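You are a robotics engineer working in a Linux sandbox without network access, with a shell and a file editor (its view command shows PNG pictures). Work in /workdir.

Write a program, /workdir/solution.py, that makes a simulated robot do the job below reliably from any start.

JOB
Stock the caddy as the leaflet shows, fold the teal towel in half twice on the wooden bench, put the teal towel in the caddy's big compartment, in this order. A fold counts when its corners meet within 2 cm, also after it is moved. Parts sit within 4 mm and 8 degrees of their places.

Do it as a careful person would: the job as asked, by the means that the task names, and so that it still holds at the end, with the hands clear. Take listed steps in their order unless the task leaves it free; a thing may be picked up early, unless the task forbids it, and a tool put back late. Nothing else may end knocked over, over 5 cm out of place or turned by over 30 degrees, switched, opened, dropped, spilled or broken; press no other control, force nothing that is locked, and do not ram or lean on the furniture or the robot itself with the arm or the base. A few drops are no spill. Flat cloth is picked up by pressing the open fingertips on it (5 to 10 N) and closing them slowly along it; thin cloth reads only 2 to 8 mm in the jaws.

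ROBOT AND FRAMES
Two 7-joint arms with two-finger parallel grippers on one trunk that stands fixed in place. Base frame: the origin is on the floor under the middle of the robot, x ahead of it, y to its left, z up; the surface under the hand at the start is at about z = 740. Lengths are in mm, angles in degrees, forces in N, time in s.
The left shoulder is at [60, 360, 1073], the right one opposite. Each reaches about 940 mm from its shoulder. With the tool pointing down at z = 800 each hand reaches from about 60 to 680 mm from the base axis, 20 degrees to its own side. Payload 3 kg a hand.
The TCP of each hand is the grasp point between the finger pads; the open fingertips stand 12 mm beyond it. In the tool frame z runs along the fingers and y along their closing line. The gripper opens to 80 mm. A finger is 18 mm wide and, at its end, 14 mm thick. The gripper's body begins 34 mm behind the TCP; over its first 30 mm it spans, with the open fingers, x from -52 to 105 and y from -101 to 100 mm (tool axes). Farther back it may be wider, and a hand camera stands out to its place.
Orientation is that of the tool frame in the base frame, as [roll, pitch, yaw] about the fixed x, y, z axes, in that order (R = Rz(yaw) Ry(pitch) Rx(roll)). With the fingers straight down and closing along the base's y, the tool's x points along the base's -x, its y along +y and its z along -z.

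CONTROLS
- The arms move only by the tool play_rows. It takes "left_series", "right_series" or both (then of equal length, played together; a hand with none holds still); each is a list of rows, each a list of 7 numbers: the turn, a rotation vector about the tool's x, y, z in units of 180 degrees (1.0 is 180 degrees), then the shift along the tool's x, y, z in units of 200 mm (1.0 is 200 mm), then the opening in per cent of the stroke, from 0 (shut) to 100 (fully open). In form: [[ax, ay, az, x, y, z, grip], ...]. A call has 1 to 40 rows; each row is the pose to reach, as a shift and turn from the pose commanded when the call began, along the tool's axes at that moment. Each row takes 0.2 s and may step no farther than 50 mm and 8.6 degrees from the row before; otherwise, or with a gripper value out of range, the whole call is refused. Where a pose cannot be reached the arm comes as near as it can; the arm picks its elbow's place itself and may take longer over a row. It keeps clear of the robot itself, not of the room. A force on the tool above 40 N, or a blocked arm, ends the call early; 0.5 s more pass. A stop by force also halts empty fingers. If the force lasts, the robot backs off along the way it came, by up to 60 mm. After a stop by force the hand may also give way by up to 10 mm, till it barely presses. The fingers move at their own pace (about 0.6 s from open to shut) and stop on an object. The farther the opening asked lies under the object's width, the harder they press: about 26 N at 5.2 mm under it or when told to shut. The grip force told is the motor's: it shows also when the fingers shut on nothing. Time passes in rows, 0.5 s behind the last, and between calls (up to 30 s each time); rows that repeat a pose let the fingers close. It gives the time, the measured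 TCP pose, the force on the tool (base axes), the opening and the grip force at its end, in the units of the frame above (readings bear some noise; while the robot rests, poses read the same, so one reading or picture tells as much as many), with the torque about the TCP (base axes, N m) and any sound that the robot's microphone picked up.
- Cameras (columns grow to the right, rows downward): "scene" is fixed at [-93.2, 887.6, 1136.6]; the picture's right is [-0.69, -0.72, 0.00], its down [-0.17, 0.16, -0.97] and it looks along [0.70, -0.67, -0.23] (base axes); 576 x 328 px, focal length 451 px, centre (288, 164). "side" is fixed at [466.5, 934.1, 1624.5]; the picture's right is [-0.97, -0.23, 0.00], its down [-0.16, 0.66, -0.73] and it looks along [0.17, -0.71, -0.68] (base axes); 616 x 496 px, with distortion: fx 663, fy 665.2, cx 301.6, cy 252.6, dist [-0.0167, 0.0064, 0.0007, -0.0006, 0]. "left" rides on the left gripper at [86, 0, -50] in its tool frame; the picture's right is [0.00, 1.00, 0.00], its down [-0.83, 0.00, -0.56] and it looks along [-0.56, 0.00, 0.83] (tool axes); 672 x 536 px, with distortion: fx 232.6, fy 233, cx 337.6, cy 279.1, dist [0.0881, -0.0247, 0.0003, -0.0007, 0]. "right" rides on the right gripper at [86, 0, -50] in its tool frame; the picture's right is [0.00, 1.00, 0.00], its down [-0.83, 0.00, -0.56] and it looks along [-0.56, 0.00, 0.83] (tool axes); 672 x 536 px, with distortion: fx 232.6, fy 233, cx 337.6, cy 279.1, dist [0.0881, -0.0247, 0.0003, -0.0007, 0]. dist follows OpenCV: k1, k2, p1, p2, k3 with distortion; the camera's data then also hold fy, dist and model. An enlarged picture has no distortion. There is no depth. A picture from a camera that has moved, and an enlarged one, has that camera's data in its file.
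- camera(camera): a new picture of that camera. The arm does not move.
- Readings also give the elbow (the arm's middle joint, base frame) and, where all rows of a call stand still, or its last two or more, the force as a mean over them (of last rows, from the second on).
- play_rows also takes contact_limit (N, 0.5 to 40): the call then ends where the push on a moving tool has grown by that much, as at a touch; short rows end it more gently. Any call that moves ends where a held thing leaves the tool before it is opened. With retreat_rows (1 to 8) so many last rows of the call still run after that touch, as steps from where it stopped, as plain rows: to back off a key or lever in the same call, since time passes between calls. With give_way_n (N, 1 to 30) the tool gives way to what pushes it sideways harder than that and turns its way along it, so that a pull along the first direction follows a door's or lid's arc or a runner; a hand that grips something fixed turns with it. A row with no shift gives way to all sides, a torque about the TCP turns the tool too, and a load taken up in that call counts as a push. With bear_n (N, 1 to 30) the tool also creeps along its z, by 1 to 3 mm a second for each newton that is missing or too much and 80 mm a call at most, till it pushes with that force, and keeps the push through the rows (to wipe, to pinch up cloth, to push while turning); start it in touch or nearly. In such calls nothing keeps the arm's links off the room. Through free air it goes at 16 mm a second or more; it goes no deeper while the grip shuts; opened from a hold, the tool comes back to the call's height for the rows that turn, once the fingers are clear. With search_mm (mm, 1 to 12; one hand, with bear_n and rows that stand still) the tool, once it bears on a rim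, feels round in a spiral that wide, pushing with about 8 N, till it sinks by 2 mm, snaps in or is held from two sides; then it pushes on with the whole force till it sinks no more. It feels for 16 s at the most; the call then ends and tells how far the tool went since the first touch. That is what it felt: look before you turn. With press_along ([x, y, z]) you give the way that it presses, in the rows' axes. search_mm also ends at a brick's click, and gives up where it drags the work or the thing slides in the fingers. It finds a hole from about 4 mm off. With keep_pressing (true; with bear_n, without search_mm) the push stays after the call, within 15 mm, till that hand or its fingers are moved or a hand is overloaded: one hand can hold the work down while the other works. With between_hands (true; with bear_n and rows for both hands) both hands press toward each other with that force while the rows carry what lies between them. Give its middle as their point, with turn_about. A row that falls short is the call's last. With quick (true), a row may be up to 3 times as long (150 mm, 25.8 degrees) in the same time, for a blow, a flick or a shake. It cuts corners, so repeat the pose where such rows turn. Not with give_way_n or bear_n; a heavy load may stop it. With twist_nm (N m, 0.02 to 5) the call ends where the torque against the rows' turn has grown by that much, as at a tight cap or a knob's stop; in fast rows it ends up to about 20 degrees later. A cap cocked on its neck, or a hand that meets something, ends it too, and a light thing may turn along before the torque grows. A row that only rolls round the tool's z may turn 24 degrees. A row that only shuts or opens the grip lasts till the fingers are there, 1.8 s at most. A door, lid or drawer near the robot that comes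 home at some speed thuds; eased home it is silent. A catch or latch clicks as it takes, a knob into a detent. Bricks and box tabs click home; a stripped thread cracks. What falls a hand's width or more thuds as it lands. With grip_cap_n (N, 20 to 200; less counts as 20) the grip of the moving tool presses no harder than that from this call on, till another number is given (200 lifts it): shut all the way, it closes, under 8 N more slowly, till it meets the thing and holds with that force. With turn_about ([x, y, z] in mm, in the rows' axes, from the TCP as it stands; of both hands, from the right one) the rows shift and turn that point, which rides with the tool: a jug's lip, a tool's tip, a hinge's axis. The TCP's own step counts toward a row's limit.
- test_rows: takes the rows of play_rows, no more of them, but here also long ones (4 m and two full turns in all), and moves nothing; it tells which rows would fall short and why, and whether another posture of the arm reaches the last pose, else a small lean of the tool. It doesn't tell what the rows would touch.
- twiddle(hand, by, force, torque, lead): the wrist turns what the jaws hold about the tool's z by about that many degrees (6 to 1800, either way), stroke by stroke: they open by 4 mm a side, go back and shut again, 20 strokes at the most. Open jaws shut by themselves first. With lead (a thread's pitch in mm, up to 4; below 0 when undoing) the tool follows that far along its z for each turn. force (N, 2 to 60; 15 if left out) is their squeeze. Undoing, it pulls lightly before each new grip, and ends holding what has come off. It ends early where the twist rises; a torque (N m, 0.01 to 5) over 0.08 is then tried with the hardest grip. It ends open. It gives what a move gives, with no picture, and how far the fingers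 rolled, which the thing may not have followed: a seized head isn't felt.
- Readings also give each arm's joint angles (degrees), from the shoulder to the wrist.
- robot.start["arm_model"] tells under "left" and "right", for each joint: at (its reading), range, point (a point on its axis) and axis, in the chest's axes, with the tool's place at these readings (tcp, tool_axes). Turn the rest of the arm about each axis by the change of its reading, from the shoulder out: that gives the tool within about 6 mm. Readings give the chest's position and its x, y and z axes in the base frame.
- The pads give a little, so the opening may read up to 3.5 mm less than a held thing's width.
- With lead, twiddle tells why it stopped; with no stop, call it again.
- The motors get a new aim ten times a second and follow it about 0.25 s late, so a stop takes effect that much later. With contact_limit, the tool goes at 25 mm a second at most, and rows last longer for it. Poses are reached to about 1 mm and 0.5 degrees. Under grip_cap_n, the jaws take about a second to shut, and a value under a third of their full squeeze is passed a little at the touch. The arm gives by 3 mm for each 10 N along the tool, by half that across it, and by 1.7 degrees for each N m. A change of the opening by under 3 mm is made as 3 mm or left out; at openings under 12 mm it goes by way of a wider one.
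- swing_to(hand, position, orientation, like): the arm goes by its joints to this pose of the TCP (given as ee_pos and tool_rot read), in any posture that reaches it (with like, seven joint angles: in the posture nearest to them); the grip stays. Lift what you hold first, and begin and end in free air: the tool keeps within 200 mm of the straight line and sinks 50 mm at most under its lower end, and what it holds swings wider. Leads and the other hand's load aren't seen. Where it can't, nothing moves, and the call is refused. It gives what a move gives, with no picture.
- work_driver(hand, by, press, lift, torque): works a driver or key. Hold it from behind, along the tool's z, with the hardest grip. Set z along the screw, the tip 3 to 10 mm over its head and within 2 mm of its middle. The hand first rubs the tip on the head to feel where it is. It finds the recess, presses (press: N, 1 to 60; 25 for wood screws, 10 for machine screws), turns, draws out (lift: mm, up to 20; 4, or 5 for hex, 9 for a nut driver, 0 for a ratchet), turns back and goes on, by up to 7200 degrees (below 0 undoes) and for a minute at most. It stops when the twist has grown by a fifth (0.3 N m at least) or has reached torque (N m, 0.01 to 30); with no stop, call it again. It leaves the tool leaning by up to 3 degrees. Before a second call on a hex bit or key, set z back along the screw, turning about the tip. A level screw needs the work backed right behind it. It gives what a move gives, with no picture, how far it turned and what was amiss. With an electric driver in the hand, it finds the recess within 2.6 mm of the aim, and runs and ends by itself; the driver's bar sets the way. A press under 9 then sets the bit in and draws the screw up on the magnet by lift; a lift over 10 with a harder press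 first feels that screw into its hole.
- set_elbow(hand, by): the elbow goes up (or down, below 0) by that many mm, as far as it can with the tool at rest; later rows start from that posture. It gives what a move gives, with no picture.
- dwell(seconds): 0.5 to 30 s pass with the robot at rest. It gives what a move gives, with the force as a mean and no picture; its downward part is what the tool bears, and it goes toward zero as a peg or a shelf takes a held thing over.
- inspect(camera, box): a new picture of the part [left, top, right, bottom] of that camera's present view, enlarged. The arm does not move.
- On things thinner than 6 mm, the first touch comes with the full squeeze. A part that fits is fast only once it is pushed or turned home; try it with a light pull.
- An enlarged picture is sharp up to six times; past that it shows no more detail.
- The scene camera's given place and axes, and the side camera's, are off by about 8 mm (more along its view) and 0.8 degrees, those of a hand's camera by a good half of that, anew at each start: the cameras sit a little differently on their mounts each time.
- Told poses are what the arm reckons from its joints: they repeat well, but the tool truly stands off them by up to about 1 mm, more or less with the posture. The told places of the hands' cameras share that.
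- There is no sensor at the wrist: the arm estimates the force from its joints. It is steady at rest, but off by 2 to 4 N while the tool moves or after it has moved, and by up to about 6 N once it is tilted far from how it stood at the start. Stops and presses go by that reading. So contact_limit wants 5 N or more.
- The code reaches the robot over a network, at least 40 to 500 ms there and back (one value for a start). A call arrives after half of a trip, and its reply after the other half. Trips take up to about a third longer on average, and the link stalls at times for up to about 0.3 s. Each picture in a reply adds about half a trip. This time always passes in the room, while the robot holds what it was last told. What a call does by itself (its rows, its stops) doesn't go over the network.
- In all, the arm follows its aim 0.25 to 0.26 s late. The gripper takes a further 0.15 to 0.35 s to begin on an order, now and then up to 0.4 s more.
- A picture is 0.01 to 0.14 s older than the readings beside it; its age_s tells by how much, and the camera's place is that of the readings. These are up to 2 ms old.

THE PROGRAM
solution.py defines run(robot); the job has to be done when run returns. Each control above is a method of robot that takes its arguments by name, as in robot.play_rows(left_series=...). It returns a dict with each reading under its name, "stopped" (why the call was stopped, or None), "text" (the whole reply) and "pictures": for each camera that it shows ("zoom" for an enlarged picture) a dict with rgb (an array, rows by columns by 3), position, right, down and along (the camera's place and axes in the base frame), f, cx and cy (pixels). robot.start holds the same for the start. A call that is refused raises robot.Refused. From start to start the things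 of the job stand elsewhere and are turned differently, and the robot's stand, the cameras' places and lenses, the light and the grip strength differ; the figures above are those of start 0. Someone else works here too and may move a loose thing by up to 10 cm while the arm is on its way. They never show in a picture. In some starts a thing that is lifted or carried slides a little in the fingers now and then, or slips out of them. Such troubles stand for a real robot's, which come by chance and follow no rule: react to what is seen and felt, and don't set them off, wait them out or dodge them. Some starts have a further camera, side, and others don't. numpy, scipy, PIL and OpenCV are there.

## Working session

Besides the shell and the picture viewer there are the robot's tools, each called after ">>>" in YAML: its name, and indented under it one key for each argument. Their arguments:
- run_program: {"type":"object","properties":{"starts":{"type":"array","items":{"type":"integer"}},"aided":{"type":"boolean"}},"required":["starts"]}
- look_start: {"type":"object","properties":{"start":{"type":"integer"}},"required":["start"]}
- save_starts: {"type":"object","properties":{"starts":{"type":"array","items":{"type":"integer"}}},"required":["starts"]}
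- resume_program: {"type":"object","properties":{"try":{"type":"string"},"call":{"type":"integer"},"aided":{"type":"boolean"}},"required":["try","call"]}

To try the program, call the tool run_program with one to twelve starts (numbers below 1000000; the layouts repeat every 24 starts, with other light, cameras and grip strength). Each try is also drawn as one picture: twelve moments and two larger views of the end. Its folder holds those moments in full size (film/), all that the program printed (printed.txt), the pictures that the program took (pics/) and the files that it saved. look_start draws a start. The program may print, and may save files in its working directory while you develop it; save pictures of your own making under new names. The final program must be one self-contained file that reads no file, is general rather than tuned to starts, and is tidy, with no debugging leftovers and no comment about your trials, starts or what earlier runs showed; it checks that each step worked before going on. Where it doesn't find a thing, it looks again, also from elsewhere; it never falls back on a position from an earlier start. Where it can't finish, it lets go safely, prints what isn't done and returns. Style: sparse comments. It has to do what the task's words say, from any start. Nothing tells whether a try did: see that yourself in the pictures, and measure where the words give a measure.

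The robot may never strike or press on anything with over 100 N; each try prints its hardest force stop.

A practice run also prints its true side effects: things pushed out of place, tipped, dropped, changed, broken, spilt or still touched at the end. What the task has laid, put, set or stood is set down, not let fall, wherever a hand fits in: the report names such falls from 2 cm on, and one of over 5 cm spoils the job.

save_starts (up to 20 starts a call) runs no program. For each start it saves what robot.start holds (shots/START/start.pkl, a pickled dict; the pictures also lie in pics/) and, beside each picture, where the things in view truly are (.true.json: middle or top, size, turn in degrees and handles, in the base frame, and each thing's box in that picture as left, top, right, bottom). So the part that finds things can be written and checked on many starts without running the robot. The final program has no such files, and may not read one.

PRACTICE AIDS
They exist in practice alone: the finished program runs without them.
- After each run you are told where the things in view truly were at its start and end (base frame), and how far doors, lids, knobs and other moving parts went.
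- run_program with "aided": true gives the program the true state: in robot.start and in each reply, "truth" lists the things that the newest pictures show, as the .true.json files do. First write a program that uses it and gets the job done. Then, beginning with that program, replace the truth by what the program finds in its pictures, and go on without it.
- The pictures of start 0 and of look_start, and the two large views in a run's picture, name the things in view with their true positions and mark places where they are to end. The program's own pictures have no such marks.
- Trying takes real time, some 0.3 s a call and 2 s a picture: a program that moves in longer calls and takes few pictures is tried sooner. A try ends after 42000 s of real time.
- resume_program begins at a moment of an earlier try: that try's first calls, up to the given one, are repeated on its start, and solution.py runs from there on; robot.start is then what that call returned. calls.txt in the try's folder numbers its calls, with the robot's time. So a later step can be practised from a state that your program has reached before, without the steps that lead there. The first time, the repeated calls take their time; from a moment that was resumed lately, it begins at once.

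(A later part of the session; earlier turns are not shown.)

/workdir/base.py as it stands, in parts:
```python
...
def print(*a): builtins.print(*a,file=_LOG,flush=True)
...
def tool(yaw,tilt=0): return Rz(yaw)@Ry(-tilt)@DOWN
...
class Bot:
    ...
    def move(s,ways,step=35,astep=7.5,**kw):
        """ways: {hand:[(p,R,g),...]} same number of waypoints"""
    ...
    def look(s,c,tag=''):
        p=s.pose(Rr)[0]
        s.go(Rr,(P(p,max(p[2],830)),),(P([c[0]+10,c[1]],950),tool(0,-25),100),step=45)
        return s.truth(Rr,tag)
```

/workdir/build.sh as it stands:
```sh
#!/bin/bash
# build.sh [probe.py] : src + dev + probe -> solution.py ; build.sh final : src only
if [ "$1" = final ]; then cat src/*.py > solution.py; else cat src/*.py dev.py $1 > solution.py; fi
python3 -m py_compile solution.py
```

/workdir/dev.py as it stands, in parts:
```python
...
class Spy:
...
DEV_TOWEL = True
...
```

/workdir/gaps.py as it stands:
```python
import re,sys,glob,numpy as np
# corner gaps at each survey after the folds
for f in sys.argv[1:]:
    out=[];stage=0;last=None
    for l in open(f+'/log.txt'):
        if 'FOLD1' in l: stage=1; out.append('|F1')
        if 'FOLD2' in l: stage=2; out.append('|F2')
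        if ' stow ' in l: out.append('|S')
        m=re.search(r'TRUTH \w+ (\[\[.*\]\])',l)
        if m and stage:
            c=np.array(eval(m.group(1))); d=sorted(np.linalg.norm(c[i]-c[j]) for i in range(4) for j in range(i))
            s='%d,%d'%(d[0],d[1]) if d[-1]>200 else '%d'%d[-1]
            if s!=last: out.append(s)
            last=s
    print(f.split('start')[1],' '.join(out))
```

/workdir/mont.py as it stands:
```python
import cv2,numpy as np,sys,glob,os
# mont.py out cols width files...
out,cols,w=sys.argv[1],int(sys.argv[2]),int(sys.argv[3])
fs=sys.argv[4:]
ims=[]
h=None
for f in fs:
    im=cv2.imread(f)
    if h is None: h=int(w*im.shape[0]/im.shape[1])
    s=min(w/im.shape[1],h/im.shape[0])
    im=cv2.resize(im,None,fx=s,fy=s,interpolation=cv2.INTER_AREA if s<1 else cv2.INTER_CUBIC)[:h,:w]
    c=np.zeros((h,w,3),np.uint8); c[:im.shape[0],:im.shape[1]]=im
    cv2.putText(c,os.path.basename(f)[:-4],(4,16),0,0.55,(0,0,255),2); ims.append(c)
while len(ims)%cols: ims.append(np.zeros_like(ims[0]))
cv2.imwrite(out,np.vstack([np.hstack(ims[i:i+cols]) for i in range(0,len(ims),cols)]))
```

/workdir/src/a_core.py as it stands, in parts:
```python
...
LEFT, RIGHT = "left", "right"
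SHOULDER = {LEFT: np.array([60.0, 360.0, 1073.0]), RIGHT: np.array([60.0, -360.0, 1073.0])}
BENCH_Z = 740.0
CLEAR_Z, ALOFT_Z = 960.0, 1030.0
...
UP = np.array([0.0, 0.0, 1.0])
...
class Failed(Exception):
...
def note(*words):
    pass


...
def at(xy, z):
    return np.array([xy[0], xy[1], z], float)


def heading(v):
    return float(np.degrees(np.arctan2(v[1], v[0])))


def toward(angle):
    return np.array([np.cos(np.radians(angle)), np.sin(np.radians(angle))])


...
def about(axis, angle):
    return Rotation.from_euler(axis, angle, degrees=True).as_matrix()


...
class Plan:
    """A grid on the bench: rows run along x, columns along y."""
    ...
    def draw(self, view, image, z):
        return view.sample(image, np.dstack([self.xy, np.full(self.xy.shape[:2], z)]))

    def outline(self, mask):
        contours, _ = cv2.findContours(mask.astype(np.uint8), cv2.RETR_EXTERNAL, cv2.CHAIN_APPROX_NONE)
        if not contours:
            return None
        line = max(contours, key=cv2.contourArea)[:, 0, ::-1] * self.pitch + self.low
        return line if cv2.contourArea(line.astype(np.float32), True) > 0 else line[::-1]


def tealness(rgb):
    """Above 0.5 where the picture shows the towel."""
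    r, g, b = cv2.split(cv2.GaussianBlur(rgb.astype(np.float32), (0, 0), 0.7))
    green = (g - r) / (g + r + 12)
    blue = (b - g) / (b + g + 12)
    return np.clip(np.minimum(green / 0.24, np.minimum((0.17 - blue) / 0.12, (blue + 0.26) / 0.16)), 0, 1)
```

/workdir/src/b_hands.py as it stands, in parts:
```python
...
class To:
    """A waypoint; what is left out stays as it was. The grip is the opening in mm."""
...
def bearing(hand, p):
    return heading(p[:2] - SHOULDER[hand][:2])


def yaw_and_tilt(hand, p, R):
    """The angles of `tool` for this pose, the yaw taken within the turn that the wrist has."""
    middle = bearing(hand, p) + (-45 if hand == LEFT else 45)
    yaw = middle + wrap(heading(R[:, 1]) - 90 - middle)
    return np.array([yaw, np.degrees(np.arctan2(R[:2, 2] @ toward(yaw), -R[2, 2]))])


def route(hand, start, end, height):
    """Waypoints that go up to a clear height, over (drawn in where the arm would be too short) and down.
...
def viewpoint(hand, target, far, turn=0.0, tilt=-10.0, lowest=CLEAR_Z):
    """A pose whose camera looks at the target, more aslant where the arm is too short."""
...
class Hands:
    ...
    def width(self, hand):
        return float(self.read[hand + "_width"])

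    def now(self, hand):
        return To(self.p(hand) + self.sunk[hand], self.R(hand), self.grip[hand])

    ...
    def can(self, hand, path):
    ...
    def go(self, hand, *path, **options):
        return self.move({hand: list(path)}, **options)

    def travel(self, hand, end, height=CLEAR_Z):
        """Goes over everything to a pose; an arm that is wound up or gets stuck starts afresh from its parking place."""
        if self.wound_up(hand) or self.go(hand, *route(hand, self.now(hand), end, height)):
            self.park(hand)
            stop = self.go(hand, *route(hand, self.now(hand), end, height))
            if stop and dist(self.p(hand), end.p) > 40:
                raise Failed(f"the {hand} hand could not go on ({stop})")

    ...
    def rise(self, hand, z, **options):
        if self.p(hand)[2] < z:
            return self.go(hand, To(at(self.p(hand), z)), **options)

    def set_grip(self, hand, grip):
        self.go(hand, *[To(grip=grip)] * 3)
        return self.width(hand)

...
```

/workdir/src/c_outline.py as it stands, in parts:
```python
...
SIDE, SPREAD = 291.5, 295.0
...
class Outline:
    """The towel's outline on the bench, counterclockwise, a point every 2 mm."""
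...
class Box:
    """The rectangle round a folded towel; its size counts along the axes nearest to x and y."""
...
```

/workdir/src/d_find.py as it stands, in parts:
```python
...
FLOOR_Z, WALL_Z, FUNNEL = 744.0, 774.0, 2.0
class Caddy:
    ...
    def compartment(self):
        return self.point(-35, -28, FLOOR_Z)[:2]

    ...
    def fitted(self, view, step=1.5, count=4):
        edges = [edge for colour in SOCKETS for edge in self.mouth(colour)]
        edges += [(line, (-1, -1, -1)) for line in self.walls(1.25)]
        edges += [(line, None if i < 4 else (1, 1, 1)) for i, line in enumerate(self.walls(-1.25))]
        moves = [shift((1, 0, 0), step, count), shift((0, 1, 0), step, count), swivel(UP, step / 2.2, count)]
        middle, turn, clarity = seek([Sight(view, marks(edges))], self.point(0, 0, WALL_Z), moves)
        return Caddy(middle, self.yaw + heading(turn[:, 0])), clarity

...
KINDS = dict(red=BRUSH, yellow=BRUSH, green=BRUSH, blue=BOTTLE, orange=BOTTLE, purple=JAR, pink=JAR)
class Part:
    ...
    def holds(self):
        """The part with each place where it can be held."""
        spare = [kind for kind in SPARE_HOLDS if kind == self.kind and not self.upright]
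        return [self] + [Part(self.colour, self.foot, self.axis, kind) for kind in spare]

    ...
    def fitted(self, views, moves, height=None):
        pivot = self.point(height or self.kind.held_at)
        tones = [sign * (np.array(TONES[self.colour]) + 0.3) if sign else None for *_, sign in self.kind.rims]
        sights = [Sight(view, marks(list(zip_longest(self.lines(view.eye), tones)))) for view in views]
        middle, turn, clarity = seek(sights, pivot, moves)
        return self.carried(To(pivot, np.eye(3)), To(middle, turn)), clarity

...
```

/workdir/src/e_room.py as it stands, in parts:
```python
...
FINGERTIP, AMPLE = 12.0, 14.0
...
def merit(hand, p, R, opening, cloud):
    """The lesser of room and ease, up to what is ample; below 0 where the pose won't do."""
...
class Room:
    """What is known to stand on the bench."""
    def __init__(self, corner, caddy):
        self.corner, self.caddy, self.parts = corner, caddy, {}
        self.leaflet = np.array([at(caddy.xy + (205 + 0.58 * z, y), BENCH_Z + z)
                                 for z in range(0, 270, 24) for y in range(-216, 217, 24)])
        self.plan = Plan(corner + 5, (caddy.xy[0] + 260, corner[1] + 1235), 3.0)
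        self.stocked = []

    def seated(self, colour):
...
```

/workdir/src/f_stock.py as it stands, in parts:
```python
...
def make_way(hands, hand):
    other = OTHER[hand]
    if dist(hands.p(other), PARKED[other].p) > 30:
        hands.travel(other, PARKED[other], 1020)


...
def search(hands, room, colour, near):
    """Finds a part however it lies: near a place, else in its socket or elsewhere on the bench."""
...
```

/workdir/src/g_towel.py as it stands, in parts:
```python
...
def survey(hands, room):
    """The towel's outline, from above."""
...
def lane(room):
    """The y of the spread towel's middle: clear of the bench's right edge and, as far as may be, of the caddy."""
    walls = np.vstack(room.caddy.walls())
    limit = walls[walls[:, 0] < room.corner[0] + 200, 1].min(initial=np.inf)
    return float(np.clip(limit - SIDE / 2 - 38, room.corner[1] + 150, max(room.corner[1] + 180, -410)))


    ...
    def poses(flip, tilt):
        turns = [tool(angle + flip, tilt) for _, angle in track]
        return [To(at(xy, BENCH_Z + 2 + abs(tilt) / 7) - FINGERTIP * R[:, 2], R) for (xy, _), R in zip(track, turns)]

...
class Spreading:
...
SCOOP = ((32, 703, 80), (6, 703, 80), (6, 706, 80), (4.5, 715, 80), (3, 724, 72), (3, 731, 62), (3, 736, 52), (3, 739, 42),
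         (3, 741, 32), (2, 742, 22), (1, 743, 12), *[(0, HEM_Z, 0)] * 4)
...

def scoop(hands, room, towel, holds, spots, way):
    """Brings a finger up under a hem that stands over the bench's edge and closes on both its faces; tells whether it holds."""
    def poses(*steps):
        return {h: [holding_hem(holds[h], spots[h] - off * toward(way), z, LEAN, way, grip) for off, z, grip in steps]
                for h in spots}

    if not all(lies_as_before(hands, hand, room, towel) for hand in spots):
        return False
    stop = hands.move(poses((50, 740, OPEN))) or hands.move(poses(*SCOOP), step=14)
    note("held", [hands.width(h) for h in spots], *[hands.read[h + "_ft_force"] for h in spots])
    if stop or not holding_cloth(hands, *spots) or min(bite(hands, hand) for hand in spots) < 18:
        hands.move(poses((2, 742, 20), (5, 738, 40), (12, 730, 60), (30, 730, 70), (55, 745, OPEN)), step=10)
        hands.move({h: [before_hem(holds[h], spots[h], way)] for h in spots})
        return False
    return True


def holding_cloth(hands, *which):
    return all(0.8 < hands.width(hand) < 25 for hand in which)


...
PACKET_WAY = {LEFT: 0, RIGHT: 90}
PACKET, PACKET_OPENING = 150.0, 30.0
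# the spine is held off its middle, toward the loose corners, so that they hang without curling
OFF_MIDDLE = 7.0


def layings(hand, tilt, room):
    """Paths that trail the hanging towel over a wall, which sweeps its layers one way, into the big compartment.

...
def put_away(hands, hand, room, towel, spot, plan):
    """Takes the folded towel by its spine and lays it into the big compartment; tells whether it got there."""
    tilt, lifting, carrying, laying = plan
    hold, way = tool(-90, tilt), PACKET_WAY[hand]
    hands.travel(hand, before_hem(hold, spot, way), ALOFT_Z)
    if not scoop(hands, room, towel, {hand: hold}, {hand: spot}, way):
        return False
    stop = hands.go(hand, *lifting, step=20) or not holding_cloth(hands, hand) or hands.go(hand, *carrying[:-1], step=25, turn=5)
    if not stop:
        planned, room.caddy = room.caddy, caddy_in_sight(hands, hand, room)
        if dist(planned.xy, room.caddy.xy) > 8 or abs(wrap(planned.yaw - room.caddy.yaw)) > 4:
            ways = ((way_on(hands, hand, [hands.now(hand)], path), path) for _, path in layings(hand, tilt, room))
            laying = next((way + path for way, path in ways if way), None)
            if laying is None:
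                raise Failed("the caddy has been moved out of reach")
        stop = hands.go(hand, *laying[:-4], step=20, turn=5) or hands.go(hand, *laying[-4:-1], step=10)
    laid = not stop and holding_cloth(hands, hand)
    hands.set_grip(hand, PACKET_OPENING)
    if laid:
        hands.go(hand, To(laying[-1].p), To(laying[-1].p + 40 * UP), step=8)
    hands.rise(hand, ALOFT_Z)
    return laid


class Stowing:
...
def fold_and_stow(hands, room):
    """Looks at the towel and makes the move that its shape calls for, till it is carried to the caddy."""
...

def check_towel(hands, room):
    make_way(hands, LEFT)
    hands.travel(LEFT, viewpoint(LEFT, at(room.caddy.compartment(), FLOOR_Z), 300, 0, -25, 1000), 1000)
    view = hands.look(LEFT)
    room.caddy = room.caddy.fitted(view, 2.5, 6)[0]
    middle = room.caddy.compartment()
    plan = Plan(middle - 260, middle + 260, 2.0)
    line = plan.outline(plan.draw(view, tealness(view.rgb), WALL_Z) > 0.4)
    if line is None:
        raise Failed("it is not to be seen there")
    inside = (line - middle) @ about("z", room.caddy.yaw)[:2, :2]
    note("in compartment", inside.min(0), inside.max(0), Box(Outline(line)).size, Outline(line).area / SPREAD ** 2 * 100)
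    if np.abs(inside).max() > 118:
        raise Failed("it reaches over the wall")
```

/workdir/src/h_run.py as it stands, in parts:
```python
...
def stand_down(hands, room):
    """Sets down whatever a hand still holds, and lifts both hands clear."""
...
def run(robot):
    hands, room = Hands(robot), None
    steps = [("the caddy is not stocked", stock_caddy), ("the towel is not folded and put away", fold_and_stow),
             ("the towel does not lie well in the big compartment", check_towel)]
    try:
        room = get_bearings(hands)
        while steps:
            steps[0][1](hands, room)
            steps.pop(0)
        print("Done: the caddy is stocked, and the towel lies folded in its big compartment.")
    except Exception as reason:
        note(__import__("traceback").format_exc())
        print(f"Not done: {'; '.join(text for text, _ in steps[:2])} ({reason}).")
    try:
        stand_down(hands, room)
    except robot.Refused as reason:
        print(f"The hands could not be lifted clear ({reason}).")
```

```bash
cd /workdir && cmp solution.py final_b.py && echo same; sed -i 's/^VAR = .*/VAR = "mid"/' q33.py; ./build.sh q33.py
```

```text
same
```

>>> resume_program:
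  try: "081_start1046"
  call: 295
  aided: true

```text
start 1046: the program ran to its end; ended at 532 s after 7 calls; force stops 0; side effects: kit towel is still touched; picture: runs/086_start1046/film.png
truly, at the start (base frame, mm): grey caddy middle [720.0, 16.0, 762.0], turned -79.0 degrees; green brush middle [652.0, 325.0, 758.0], turned -90.0 degrees; red brush middle [652.0, 285.0, 758.0], turned -90.0 degrees; yellow brush middle [652.0, 245.0, 758.0], turned -90.0 degrees; orange bottle middle [887.0, 391.0, 801.0], turned 49.0 degrees; blue bottle middle [858.0, 251.0, 805.0], turned -90.0 degrees; purple jar middle [784.0, 249.0, 768.0], turned -90.0 degrees; pink jar middle [784.0, 321.0, 768.0], turned -90.0 degrees; teal towel middle [744.0, -402.0, 759.0], its own corners [[762.0, -409.0, 741.0], [774.0, -503.0, 741.0], [735.0, -454.0, 781.0], [688.0, -275.0, 741.0]], 31% lying open; wooden bench top [930.0, 50.0, 740.0], turned -90.0 degrees; caddy's big compartment top [686.0, 45.0, 744.0], turned -79.0 degrees; white drying tray middle [730.0, 285.0, 749.0], turned -90.0 degrees
truly, at the end (base frame, mm): grey caddy middle [719.0, 18.0, 762.0], turned -79.0 degrees; green brush middle [832.0, -6.0, 821.0], turned -125.0 degrees; red brush middle [815.0, 83.0, 821.0], turned -104.0 degrees; yellow brush middle [823.0, 39.0, 821.0], turned -130.0 degrees; orange bottle middle [843.0, -69.0, 805.0], turned -62.0 degrees; blue bottle middle [803.0, 145.0, 805.0], turned -98.0 degrees; purple jar middle [759.0, -84.0, 768.0], turned -59.0 degrees; pink jar middle [665.0, -102.0, 768.0], turned -99.0 degrees; teal towel middle [630.0, -500.0, 855.0], its own corners [[569.0, -517.0, 780.0], [570.0, -518.0, 781.0], [560.0, -507.0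, 793.0], [566.0, -506.0, 782.0]], 7% lying open; caddy's big compartment top [685.0, 47.0, 744.0], turned -79.0 degrees
```

```bash
cd /workdir && cp final_b.py solution.py; cat $(ls -d runs/* | tail -1)/log.txt; python3 gaps.py runs/06[678]_* | sed 's/.*|F2/F2/' | tr '\n' ';'
```

```text
  0 522.5 mid right -18 [627,-568]
  1 522.5 before [638,-615,916] 79.7 | [[560,-442,742],[562,-441,741],[560,-449,745],[561,-445,744]] gap 9.2 top 755.0
  4 528.8 held [632,-576,766] 4.6 | [[561,-446,742],[563,-445,741],[561,-452,745],[562,-449,744]] gap 8.3 top 775.0
  5 528.8 bite right 42.0
  5 528.8 bite 42.0
  7 532.1 lifted [632,-507,923] 4.6 | [[568,-522,780],[571,-524,782],[560,-514,795],[566,-513,782]] gap 19.7 top 932.0
F2 25 26 27 26 25 |S 22 31 29;F2 6 5 6 5 |S 7 20 8;F2 12 |S 10 17 10 11;F2 10 9 |S 21 11;F2 11 10 11 |S 42 9;F2 7 |S 6 22 7 8;129 ;F2 9 8 9 |S 8 30 9;F2 8 9 8 |S 7 26 7;F2 10 |S 39 12 13;F2 15 16 |S 13 24 10;141 ;F2 7 9 8 10 9 |S 27 21 20;F2 9 |S 8 16 9;F2 9 8 9 |S 10 36 12 13;F2 8 7 |S 16 9;F2 7 8 11 |S 9 32 12 13;F2 8 7 8 |S 31 8 9;F2 6 7 |S 41 7 6;F2 6 |S 14 9 10;F2 11 |S 42 12 11;F2 13 |S 10 18 9;F2 7 9 7 8 7 |S 9 32 11;F2 7 8 |S 26 13 12;F2 7 8 |S 7 24 10;F2 7 8 7 |S 19 10 9;F2 9 |S 10 17 11 12;F2 10 |S 9 19 9 10;F2 5 |S 32 8;F2 7 |S 13 10;F2 5 6 5 6 |S 7 28 9;F2 7 8 |S 9 42 7 6;F2 6 7 |S 26 9;F2 12 |S 10 22 11 10;F2 5 |S |S 29 7;F2 9 7 9 7 9 |S 26 11 10;
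```

```bash
cd /workdir && grep -n "SPREAD *[,=]" src/c_outline.py | head -3; grep -h "in compartment" runs/06[0678]_*/log.txt runs/05[68]_*/log.txt | awk '{print $(NF-1),$NF}' | python3 -c "
import sys,re,numpy as np
S=float(re.findall(r'SIDE, SPREAD = [\d.]+, ([\d.]+)',open('src/c_outline.py').read())[0]) if 'SIDE, SPREAD =' in open('src/c_outline.py').read() else 300
R=np.array([[float(x) for x in re.findall(r'[\d.]+',l)] for l in sys.stdin if l.startswith('[')]); f=R[:,2]/100*S*S/R[:,0]/R[:,1]
print(S,len(R)); print('max size',np.sort(R[:,:2].max(1))[::-1][:12]); print('filled',np.sort(f)[:12].round(3)); print('area',np.sort(R[:,2])[::-1][:8],np.sort(R[:,2])[:8])"
cat > q34.py <<'E'
def run(robot):
    global DEV_TOWEL
    robot = Spy(robot); hands = Hands(robot)
    view = hands.look(LEFT)
    middle = Caddy((719, 18), -79).compartment()
    plan = Plan(middle - 260, middle + 260, 2.0)
    for z in (WALL_Z, FLOOR_Z + 4):
        o = Outline(plan.outline(plan.draw(view, tealness(view.rgb), z) > 0.4)); b = Box(o)
        note(z, b.size, "filled", b.filled * 100, "area", o.area / SPREAD ** 2 * 100)
E
./build.sh q34.py
```

```text
5:SIDE, SPREAD = 291.5, 295.0
295.0 54
max size [165. 158. 155. 155. 154. 153. 153. 153. 153. 151. 150. 149.]
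filled [0.888 0.894 0.899 0.919 0.935 0.937 0.942 0.943 0.944 0.945 0.946 0.948]
area [27.7 26.3 26.2 26.2 25.6 25.6 25.4 25.3] [21.2 21.3 21.8 21.9 21.9 22.1 22.2 22.2]
```

>>> resume_program:
  try: "081_start1046"
  call: 309
  aided: true

```text
start 1046: the program ran to its end; ended at 570 s after 1 calls; force stops 0; side effects: none; picture: runs/087_start1046/film.png
truly, at the start (base frame, mm): grey caddy middle [720.0, 16.0, 762.0], turned -79.0 degrees; green brush middle [652.0, 325.0, 758.0], turned -90.0 degrees; red brush middle [652.0, 285.0, 758.0], turned -90.0 degrees; yellow brush middle [652.0, 245.0, 758.0], turned -90.0 degrees; orange bottle middle [887.0, 391.0, 801.0], turned 49.0 degrees; blue bottle middle [858.0, 251.0, 805.0], turned -90.0 degrees; purple jar middle [784.0, 249.0, 768.0], turned -90.0 degrees; pink jar middle [784.0, 321.0, 768.0], turned -90.0 degrees; teal towel middle [744.0, -402.0, 759.0], its own corners [[762.0, -409.0, 741.0], [774.0, -503.0, 741.0], [735.0, -454.0, 781.0], [688.0, -275.0, 741.0]], 31% lying open; wooden bench top [930.0, 50.0, 740.0], turned -90.0 degrees; caddy's big compartment top [686.0, 45.0, 744.0], turned -79.0 degrees; white drying tray middle [730.0, 285.0, 749.0], turned -90.0 degrees
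truly, at the end (base frame, mm): grey caddy middle [719.0, 18.0, 762.0], turned -79.0 degrees; green brush middle [832.0, -6.0, 821.0], turned -125.0 degrees; red brush middle [815.0, 83.0, 821.0], turned -104.0 degrees; yellow brush middle [823.0, 39.0, 821.0], turned -130.0 degrees; orange bottle middle [843.0, -69.0, 805.0], turned -62.0 degrees; blue bottle middle [803.0, 145.0, 805.0], turned -98.0 degrees; purple jar middle [759.0, -84.0, 768.0], turned -59.0 degrees; pink jar middle [665.0, -102.0, 768.0], turned -99.0 degrees; teal towel middle [688.0, 60.0, 748.0], its own corners [[763.0, -7.0, 746.0], [763.0, 0.0, 745.0], [788.0, 45.0, 745.0], [763.0, -8.0, 751.0]], 30% lying open; wooden bench top [930.0, 50.0, 740.0], turned -90.0 degrees; caddy's big compartment top [685.0, 47.0, 744.0], turned -79.0 degrees; white drying tray middle [730.0, 284.0, 749.0], turned -90.0 degrees; caddy leaflet middle [1061.0, -2.0, 873.0], turned -81.0 degrees
```

```bash
cd /workdir && cp final_b.py solution.py; cat $(ls -d runs/* | tail -1)/log.txt
```

```text
  1 569.4   TRUTH left [[763,-7,746],[763,0,745],[788,45,745],[763,-8,751]] top 764.0 open 0.3
  1 569.4 774.0 [179,160] filled 78.8 area 25.9
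  1 569.4 748.0 [194,174] filled 78.9 area 30.7
```

```bash
cd /workdir && python3 - <<'E'
import glob,re,numpy as np
R=[]
for f in sorted(glob.glob('runs/06[0678]_*/log.txt')+glob.glob('runs/05[68]_*/log.txt')):
    t=open(f).read(); m=re.search(r'in compartment \S+ \S+ \[(\S+),(\S+)\] (\S+)',t); c=re.findall(r'TRUTH \w+ (\[\[.*\]\])',t)
    if not m or not c: continue
    a,b,ar=map(float,m.groups()); C=np.array(eval(c[-1])); g=max(np.linalg.norm(p-q) for p in C for q in C)
    R.append((max(a,b),round(ar/100*295**2/a/b,2),ar,round(g),f.split('/')[1]))
for r in sorted(R,reverse=True):
    if r[0]>=149 or r[1]<0.94 or r[3]>19: print(*r)
E
```

```text
165.0 0.94 27.7 9 056_start49
158.0 0.89 25.0 43 056_start52
155.0 0.97 26.2 12 056_start58
155.0 0.9 24.5 30 066_start121
154.0 0.95 25.6 8 056_start57
153.0 0.98 26.3 10 056_start55
153.0 0.97 26.2 8 056_start62
153.0 0.97 25.6 12 056_start56
153.0 0.96 25.3 10 056_start54
151.0 0.97 25.4 8 056_start60
150.0 0.95 24.0 13 060_start107
149.0 0.94 23.4 13 060_start114
148.0 0.89 22.2 60 060_start101
147.0 0.94 23.3 20 067_start144
144.0 0.96 22.6 24 060_start96
142.0 0.92 21.3 13 067_start149
141.0 0.93 21.2 7 068_start154
```

```bash
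cd /workdir && cp -r src src_081 && python3 - <<'E'
p='src/g_towel.py'; s=open(p).read()
def sub(a,b):
    global s
    assert s.count(a)==1,a; s=s.replace(a,b)
sub('''def scoop(hands, room, towel, holds, spots, way):''','''def scoop(hands, room, towel, holds, spots, way, closing=SCOOP):''')
sub('''hands.move(poses(*SCOOP), step=14)''','''hands.move(poses(*closing), step=14)''')
sub('''OFF_MIDDLE = 7.0
''','''OFF_MIDDLE = 7.0
# the thick spine is raised before the jaws close, so that the upper finger doesn't drag the top layer
SPINE_SCOOP = (*SCOOP[:6], (3, 737, 57), (2, 743, 50), (0, 749, 43), (-1, 754, 34), (-3, 757, 24), (-3, 759, 12),
               *[(-3, 759, 0)] * 4)
''')
sub('''scoop(hands, room, towel, {hand: hold}, {hand: spot}, way):''','''scoop(hands, room, towel, {hand: hold}, {hand: spot}, way, SPINE_SCOOP):''')
sub('''    hands.rise(hand, ALOFT_Z)
    return laid
''','''    hands.rise(hand, ALOFT_Z)
    room.loose_corners = heading(laying[-4].p - laying[-2].p) + 45
    return laid
''')
i=s.index('def check_towel')
s=s[:i]+'''def lies_neatly(hands, room):
    """Whether the towel is seen to lie inside the big compartment, with no layer standing out from the others."""
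    make_way(hands, LEFT)
    middle = room.caddy.compartment()
    plan = Plan(middle - 260, middle + 260, 2.0)
    for turn, tilt in ((0, -25), (50, -25)):
        hands.travel(LEFT, viewpoint(LEFT, at(middle, FLOOR_Z), 300, turn, tilt, 1000), 1000)
        view = hands.look(LEFT)
        room.caddy = room.caddy.fitted(view, 2.5, 6)[0]
        line = plan.outline(plan.draw(view, tealness(view.rgb), WALL_Z) > 0.4)
        if line is not None:
            inside, box = (line - room.caddy.compartment()) @ about("z", room.caddy.yaw)[:2, :2], Box(Outline(line))
            note("in compartment", inside.min(0), inside.max(0), box.size, Outline(line).area / SPREAD ** 2 * 100, box.filled * 100)
            if np.abs(inside).max() < 118 and box.filled > 0.91 and box.size.min() > 125:
                return True
    return False


def pinch(hands, room, spot):
    """Presses open fingertips on the towel in the caddy and closes them along it; returns the hand if it holds."""
    cloud, found = room.cloud(), []
    for hand, yaw, tilt in product(SHOULDER, range(0, 360, 15), (0, 15, -15, 30, -30)):
        R = tool(yaw, tilt)
        pose = To(at(spot, FLOOR_Z + 5 + abs(tilt) / 7) - FINGERTIP * R[:, 2], R, 50)
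        found.append((min(merit(hand, pose.p, R, 50, cloud), 8) - abs(tilt) / 8, hand, pose))
    for score, hand, pose in sorted(found, key=lambda f: -f[0])[:8]:
        make_way(hands, hand)
        if score > -3 and hands.can(hand, route(hand, hands.now(hand), pose, ALOFT_Z)):
            hands.travel(hand, To(pose.p + 40 * UP, pose.R, 50), ALOFT_Z)
            hands.go(hand, To(pose.p + 6 * UP), step=12)
            closing = [To()] * 8 + [To(grip=grip) for grip in (44, 38, 32, 26, 20, 14, 8, 0, 0, 0, 0)]
            hands.go(hand, *closing, bear_n=7, press_along=[float(v) for v in -pose.R[2]])
            hands.rise(hand, 830, step=15)
            note("pinch", hand, score, yaw_and_tilt(hand, pose.p, pose.R), hands.width(hand))
            return hand if holding_cloth(hands, hand) else None
    return None


def take_out(hands, room):
    """Lifts the towel out of the caddy near its loose corners, so that it falls open, and trails it onto the bench."""
    for far in (45, 25, 0):
        hand = pinch(hands, room, room.caddy.compartment() + far * toward(room.loose_corners))
        if hand is not None:
            edge, y = room.corner[0], lane(room) + 40
            hands.rise(hand, 1150, step=25)
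            hands.go(hand, *route(hand, hands.now(hand), To((edge - 40, y, 1150), tool(-45 * (hand == LEFT), 15)), 1150), step=25)
            hands.go(hand, To((edge - 40, y, 900)), To((edge + 40, y, 800)), To((edge + 230, y, 770)), step=20)
            hands.set_grip(hand, 50)
            hands.rise(hand, ALOFT_Z)
            return
    raise Failed("the towel can't be taken out again")


def put_towel_away(hands, room):
    for attempt in range(3):
        if attempt:
            take_out(hands, room)
        fold_and_stow(hands, room)
        if lies_neatly(hands, room):
            return
    raise Failed("its layers slide apart")
'''
open(p,'w').write(s)
p='src/h_run.py'; s=open(p).read()
sub('''    steps = [("the caddy is not stocked", stock_caddy), ("the towel is not folded and put away", fold_and_stow),
             ("the towel does not lie well in the big compartment", check_towel)]
''','''    steps = [("the caddy is not stocked", stock_caddy), ("the towel does not lie folded in the big compartment", put_towel_away)]
''')
sub("steps[:2]","steps")
open(p,'w').write(s)
p='src/e_room.py'; s=open(p).read()
sub('''        self.stocked = []
''','''        self.stocked, self.loose_corners = [], 0.0
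''')
open(p,'w').write(s)
E
cat > q35.py <<'E'
def run(robot):
    robot = Spy(robot); hands = Hands(robot)
    room = Room(np.array([525., -565.]), Caddy((719, 18), -79)); room.stocked = list(KINDS); room.loose_corners = -79 + 45
    note(lies_neatly(hands, room))
    take_out(hands, room)
    make_way(hands, RIGHT); survey(hands, room)
E
./build.sh q35.py
```

```text
(no output)
```

>>> resume_program:
  try: "081_start1046"
  call: 309
  aided: true

```text
start 1046: the program crashed; ended at 617 s after 24 calls; force stops 0; side effects: kit towel on the floor; picture: runs/088_start1046/film.png
truly, at the start (base frame, mm): grey caddy middle [720.0, 16.0, 762.0], turned -79.0 degrees; green brush middle [652.0, 325.0, 758.0], turned -90.0 degrees; red brush middle [652.0, 285.0, 758.0], turned -90.0 degrees; yellow brush middle [652.0, 245.0, 758.0], turned -90.0 degrees; orange bottle middle [887.0, 391.0, 801.0], turned 49.0 degrees; blue bottle middle [858.0, 251.0, 805.0], turned -90.0 degrees; purple jar middle [784.0, 249.0, 768.0], turned -90.0 degrees; pink jar middle [784.0, 321.0, 768.0], turned -90.0 degrees; teal towel middle [744.0, -402.0, 759.0], its own corners [[762.0, -409.0, 741.0], [774.0, -503.0, 741.0], [735.0, -454.0, 781.0], [688.0, -275.0, 741.0]], 31% lying open; wooden bench top [930.0, 50.0, 740.0], turned -90.0 degrees; caddy's big compartment top [686.0, 45.0, 744.0], turned -79.0 degrees; white drying tray middle [730.0, 285.0, 749.0], turned -90.0 degrees
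truly, at the end (base frame, mm): grey caddy middle [719.0, 18.0, 762.0], turned -79.0 degrees; green brush middle [832.0, -6.0, 821.0], turned -125.0 degrees; red brush middle [815.0, 83.0, 821.0], turned -104.0 degrees; yellow brush middle [823.0, 39.0, 821.0], turned -130.0 degrees; orange bottle middle [843.0, -69.0, 805.0], turned -62.0 degrees; blue bottle middle [803.0, 145.0, 805.0], turned -98.0 degrees; purple jar middle [759.0, -84.0, 768.0], turned -59.0 degrees; pink jar middle [665.0, -102.0, 768.0], turned -99.0 degrees; teal towel middle [479.0, -326.0, 18.0], its own corners [[502.0, -370.0, 4.0], [453.0, -389.0, 1.0], [355.0, -341.0, 1.0], [482.0, -370.0, 4.0]], 24% lying open; wooden bench top [930.0, 50.0, 740.0], turned -90.0 degrees; caddy's big compartment top [685.0, 47.0, 744.0], turned -79.0 degrees
Traceback (most recent call last):
  File "solution.py", line 2219, in run
    make_way(hands, RIGHT); survey(hands, room)
                            ~~~~~~^^^^^^^^^^^^^
  File "solution.py", line 1564, in survey
    raise Failed("the towel is not to be seen")
<run_path>.Failed: the towel is not to be seen
```

```bash
cd /workdir && cp final_b.py solution.py; d=$(ls -d runs/* | tail -1); cat $d/log.txt; ls $d/pics/*.png | tail -4; python3 mont.py m.png 4 400 $(ls $d/film/*.png | tail -7) $(ls $d/pics/*.png | tail -1)
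```

```text
  2 570.4   TRUTH left [[763,-7,746],[763,0,745],[788,45,745],[763,-8,751]] top 764.0 open 0.3
  2 570.4 in compartment [-103,-82] [62,102] [179,161] 26.1 78.9
  4 573.3   TRUTH left [[763,-7,746],[763,0,745],[788,45,745],[763,-8,751]] top 764.0 open 0.3
  4 573.3 in compartment [-102,-84] [65.9,88.1] [165,165] 26.1 83.3
  4 573.3 False
  9 587.0 pinch left 8.0 [-15,0] 2.4
 11 594.9 short left [485,-345,1150] [504,-311,1149] [51.4,55,20.2,27,-20.4,86.2,17]
 12 599.2 short left [755,-345,770] [537,-344,834] [52.6,80.7,14.2,26.2,-18.8,60.7,17.4]
 14 602.8 short left [538,-344,1030] [536,-342,980] [52.7,70.5,15.6,23.7,-18.4,73.2,16]
 15 603.8 short left [400,560,1050] [534,-340,1000] [53.1,66.8,12.4,27.2,-15.1,73.1,15.8]
 16 604.6 short left [534,-340,1030] [534,-339,1010] [53.1,66.1,12.3,27,-14.9,73.9,15.7]
 17 608.9 swing left [-30,-25,-1,148,-0,58,-30] None
 20 612.7   TRUTH right [[502,-370,4],[453,-389,1],[355,-341,1],[482,-370,4]] top 57.0 open 0.24
 22 614.6   TRUTH right [[502,-370,4],[453,-389,1],[355,-341,1],[482,-370,4]] top 57.0 open 0.24
 24 616.8   TRUTH right [[502,-370,4],[453,-389,1],[355,-341,1],[482,-370,4]] top 57.0 open 0.24
runs/088_start1046/pics/361_left.png
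runs/088_start1046/pics/378_right.png
runs/088_start1046/pics/380_right.png
runs/088_start1046/pics/382_right.png
```

View /workdir/m.png

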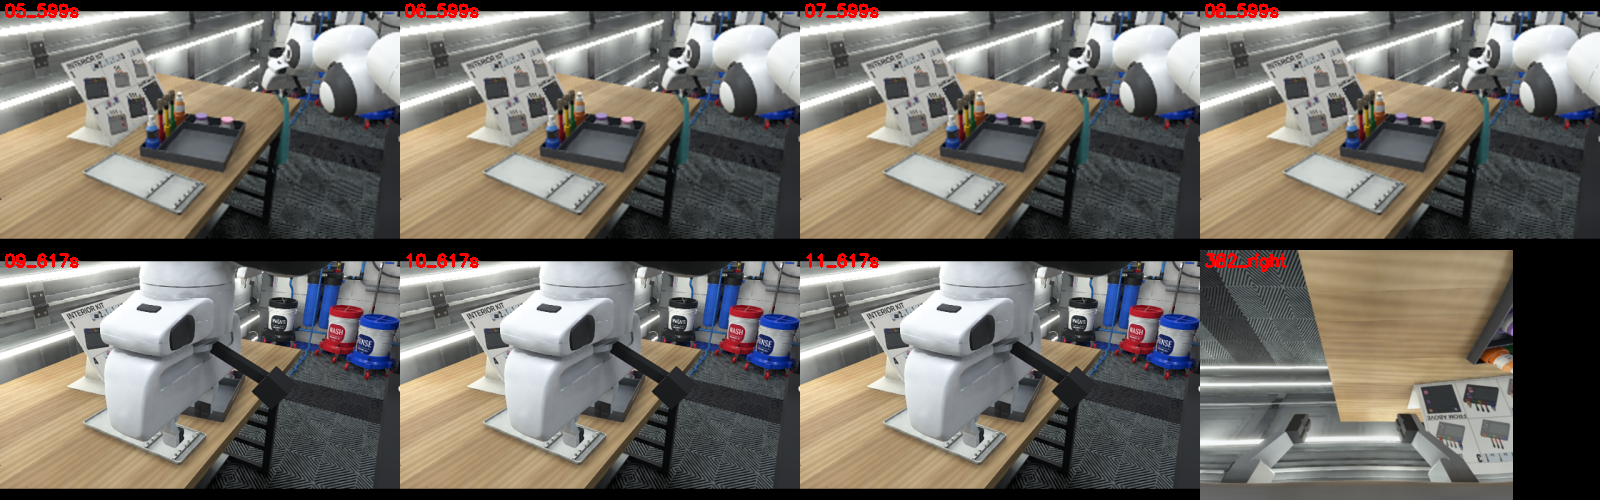

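```bash
cd /workdir && python3 - <<'E'
p='src/g_towel.py'; s=open(p).read()
i=s.index('def pinch(hands'); j=s.index('def put_towel_away')
s=s[:i]+'''def touching(hand, room, tip):
    """The best pose that has the open fingertips at a point, or None."""
    cloud, found = room.cloud(), []
    for yaw, tilt in product(range(0, 360, 15), (0, 15, -15, 30, -30, 40, -40)):
        R = tool(yaw, tilt)
        p = tip + abs(tilt) / 7 * UP - FINGERTIP * R[:, 2]
        twist = (yaw_and_tilt(hand, p, R)[0] - bearing(hand, p)) / 60
        found.append((min(merit(hand, p, R, PINCH_OPENING, cloud), 8) - abs(tilt) / 8 - abs(twist), To(p, R)))
    score, pose = max(found, key=lambda f: f[0])
    return pose if score > -2 else None


def pinch(hands, hand, pose):
    """Presses the open fingertips on the cloth and closes them along it; tells whether they hold it."""
    hands.travel(hand, To(pose.p + 40 * UP, pose.R, PINCH_OPENING), ALOFT_Z)
    hands.go(hand, To(pose.p + 6 * UP), step=12)
    closing = [To()] * 8 + [To(grip=max(grip, 0)) for grip in np.arange(PINCH_OPENING, -18, -6)]
    hands.go(hand, *closing, bear_n=7, press_along=[float(v) for v in -pose.R[2]])
    hands.rise(hand, 830, step=15)
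    note("pinch", hand, yaw_and_tilt(hand, pose.p, pose.R), hands.width(hand))
    return holding_cloth(hands, hand)


def take_out(hands, room):
    """Lifts the towel out of the caddy near its loose corners, so that it falls open, and heaps it on the bench."""
    heaps = [np.array([room.corner[0] + 110, lane(room) + aside, BENCH_Z + 22]) for aside in (0, 50, 100)]
    for far, hand in product((45, 20), (RIGHT, LEFT)):
        start = touching(hand, room, at(room.caddy.compartment() + far * toward(room.loose_corners), FLOOR_Z + 5))
        end = next(filter(None, (touching(hand, room, heap) for heap in heaps)), None)
        if start is None or end is None:
            continue
        high = [To(at(w.p, 1240), tool(bearing(hand, w.p), 60)) for w in (start, end)]
        carrying = route(hand, start, high[0], 900) + route(hand, *high, 900) + route(hand, high[1], end, 850)
        make_way(hands, hand)
        if hands.can(hand, route(hand, hands.now(hand), start, ALOFT_Z) + carrying) and pinch(hands, hand, start):
            if hands.go(hand, *carrying, step=25, turn=5):
                break
            hands.set_grip(hand, PINCH_OPENING)
            hands.rise(hand, ALOFT_Z)
            return
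    raise Failed("it lies untidily and can't be taken out again")


'''+s[j:]
s=s.replace("PACKET, PACKET_OPENING = 150.0, 30.0","PACKET, PACKET_OPENING, PINCH_OPENING = 150.0, 30.0, 50.0")
open(p,'w').write(s)
E
cat > q35.py <<'E'
def run(robot):
    robot = Spy(robot); hands = Hands(robot)
    room = Room(np.array([525., -565.]), Caddy((719, 18), -79)); room.stocked = list(KINDS); room.loose_corners = -79 + 45
    take_out(hands, room)
    put_towel_away(hands, room)
    stand_down(hands, room)
E
./build.sh q35.py
```

```text
(no output)
```

>>> resume_program:
  try: "081_start1046"
  call: 309
  aided: true

```text
start 1046: the program ran to its end; ended at 1998 s after 698 calls; force stops 22, the hardest at 68 N; side effects: none; picture: runs/089_start1046/film.png
truly, at the start (base frame, mm): grey caddy middle [720.0, 16.0, 762.0], turned -79.0 degrees; green brush middle [652.0, 325.0, 758.0], turned -90.0 degrees; red brush middle [652.0, 285.0, 758.0], turned -90.0 degrees; yellow brush middle [652.0, 245.0, 758.0], turned -90.0 degrees; orange bottle middle [887.0, 391.0, 801.0], turned 49.0 degrees; blue bottle middle [858.0, 251.0, 805.0], turned -90.0 degrees; purple jar middle [784.0, 249.0, 768.0], turned -90.0 degrees; pink jar middle [784.0, 321.0, 768.0], turned -90.0 degrees; teal towel middle [744.0, -402.0, 759.0], its own corners [[762.0, -409.0, 741.0], [774.0, -503.0, 741.0], [735.0, -454.0, 781.0], [688.0, -275.0, 741.0]], 31% lying open; wooden bench top [930.0, 50.0, 740.0], turned -90.0 degrees; caddy's big compartment top [686.0, 45.0, 744.0], turned -79.0 degrees; white drying tray middle [730.0, 285.0, 749.0], turned -90.0 degrees
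truly, at the end (base frame, mm): grey caddy middle [719.0, 18.0, 762.0], turned -79.0 degrees; green brush middle [832.0, -6.0, 821.0], turned -125.0 degrees; red brush middle [815.0, 83.0, 821.0], turned -104.0 degrees; yellow brush middle [823.0, 39.0, 821.0], turned -130.0 degrees; orange bottle middle [843.0, -69.0, 805.0], turned -62.0 degrees; blue bottle middle [803.0, 145.0, 805.0], turned -98.0 degrees; purple jar middle [759.0, -84.0, 768.0], turned -59.0 degrees; pink jar middle [665.0, -102.0, 768.0], turned -99.0 degrees; teal towel middle [692.0, 45.0, 748.0], its own corners [[773.0, -4.0, 745.0], [777.0, -4.0, 749.0], [771.0, -13.0, 749.0], [772.0, -11.0, 745.0]], 27% lying open; wooden bench top [930.0, 50.0, 740.0], turned -90.0 degrees; caddy's big compartment top [685.0, 47.0, 744.0], turned -79.0 degrees; white drying tray middle [730.0, 284.0, 749.0], turned -90.0 degrees; caddy leaflet middle [1061.0, -2.0, 873.0], turned -81.0 degrees
```

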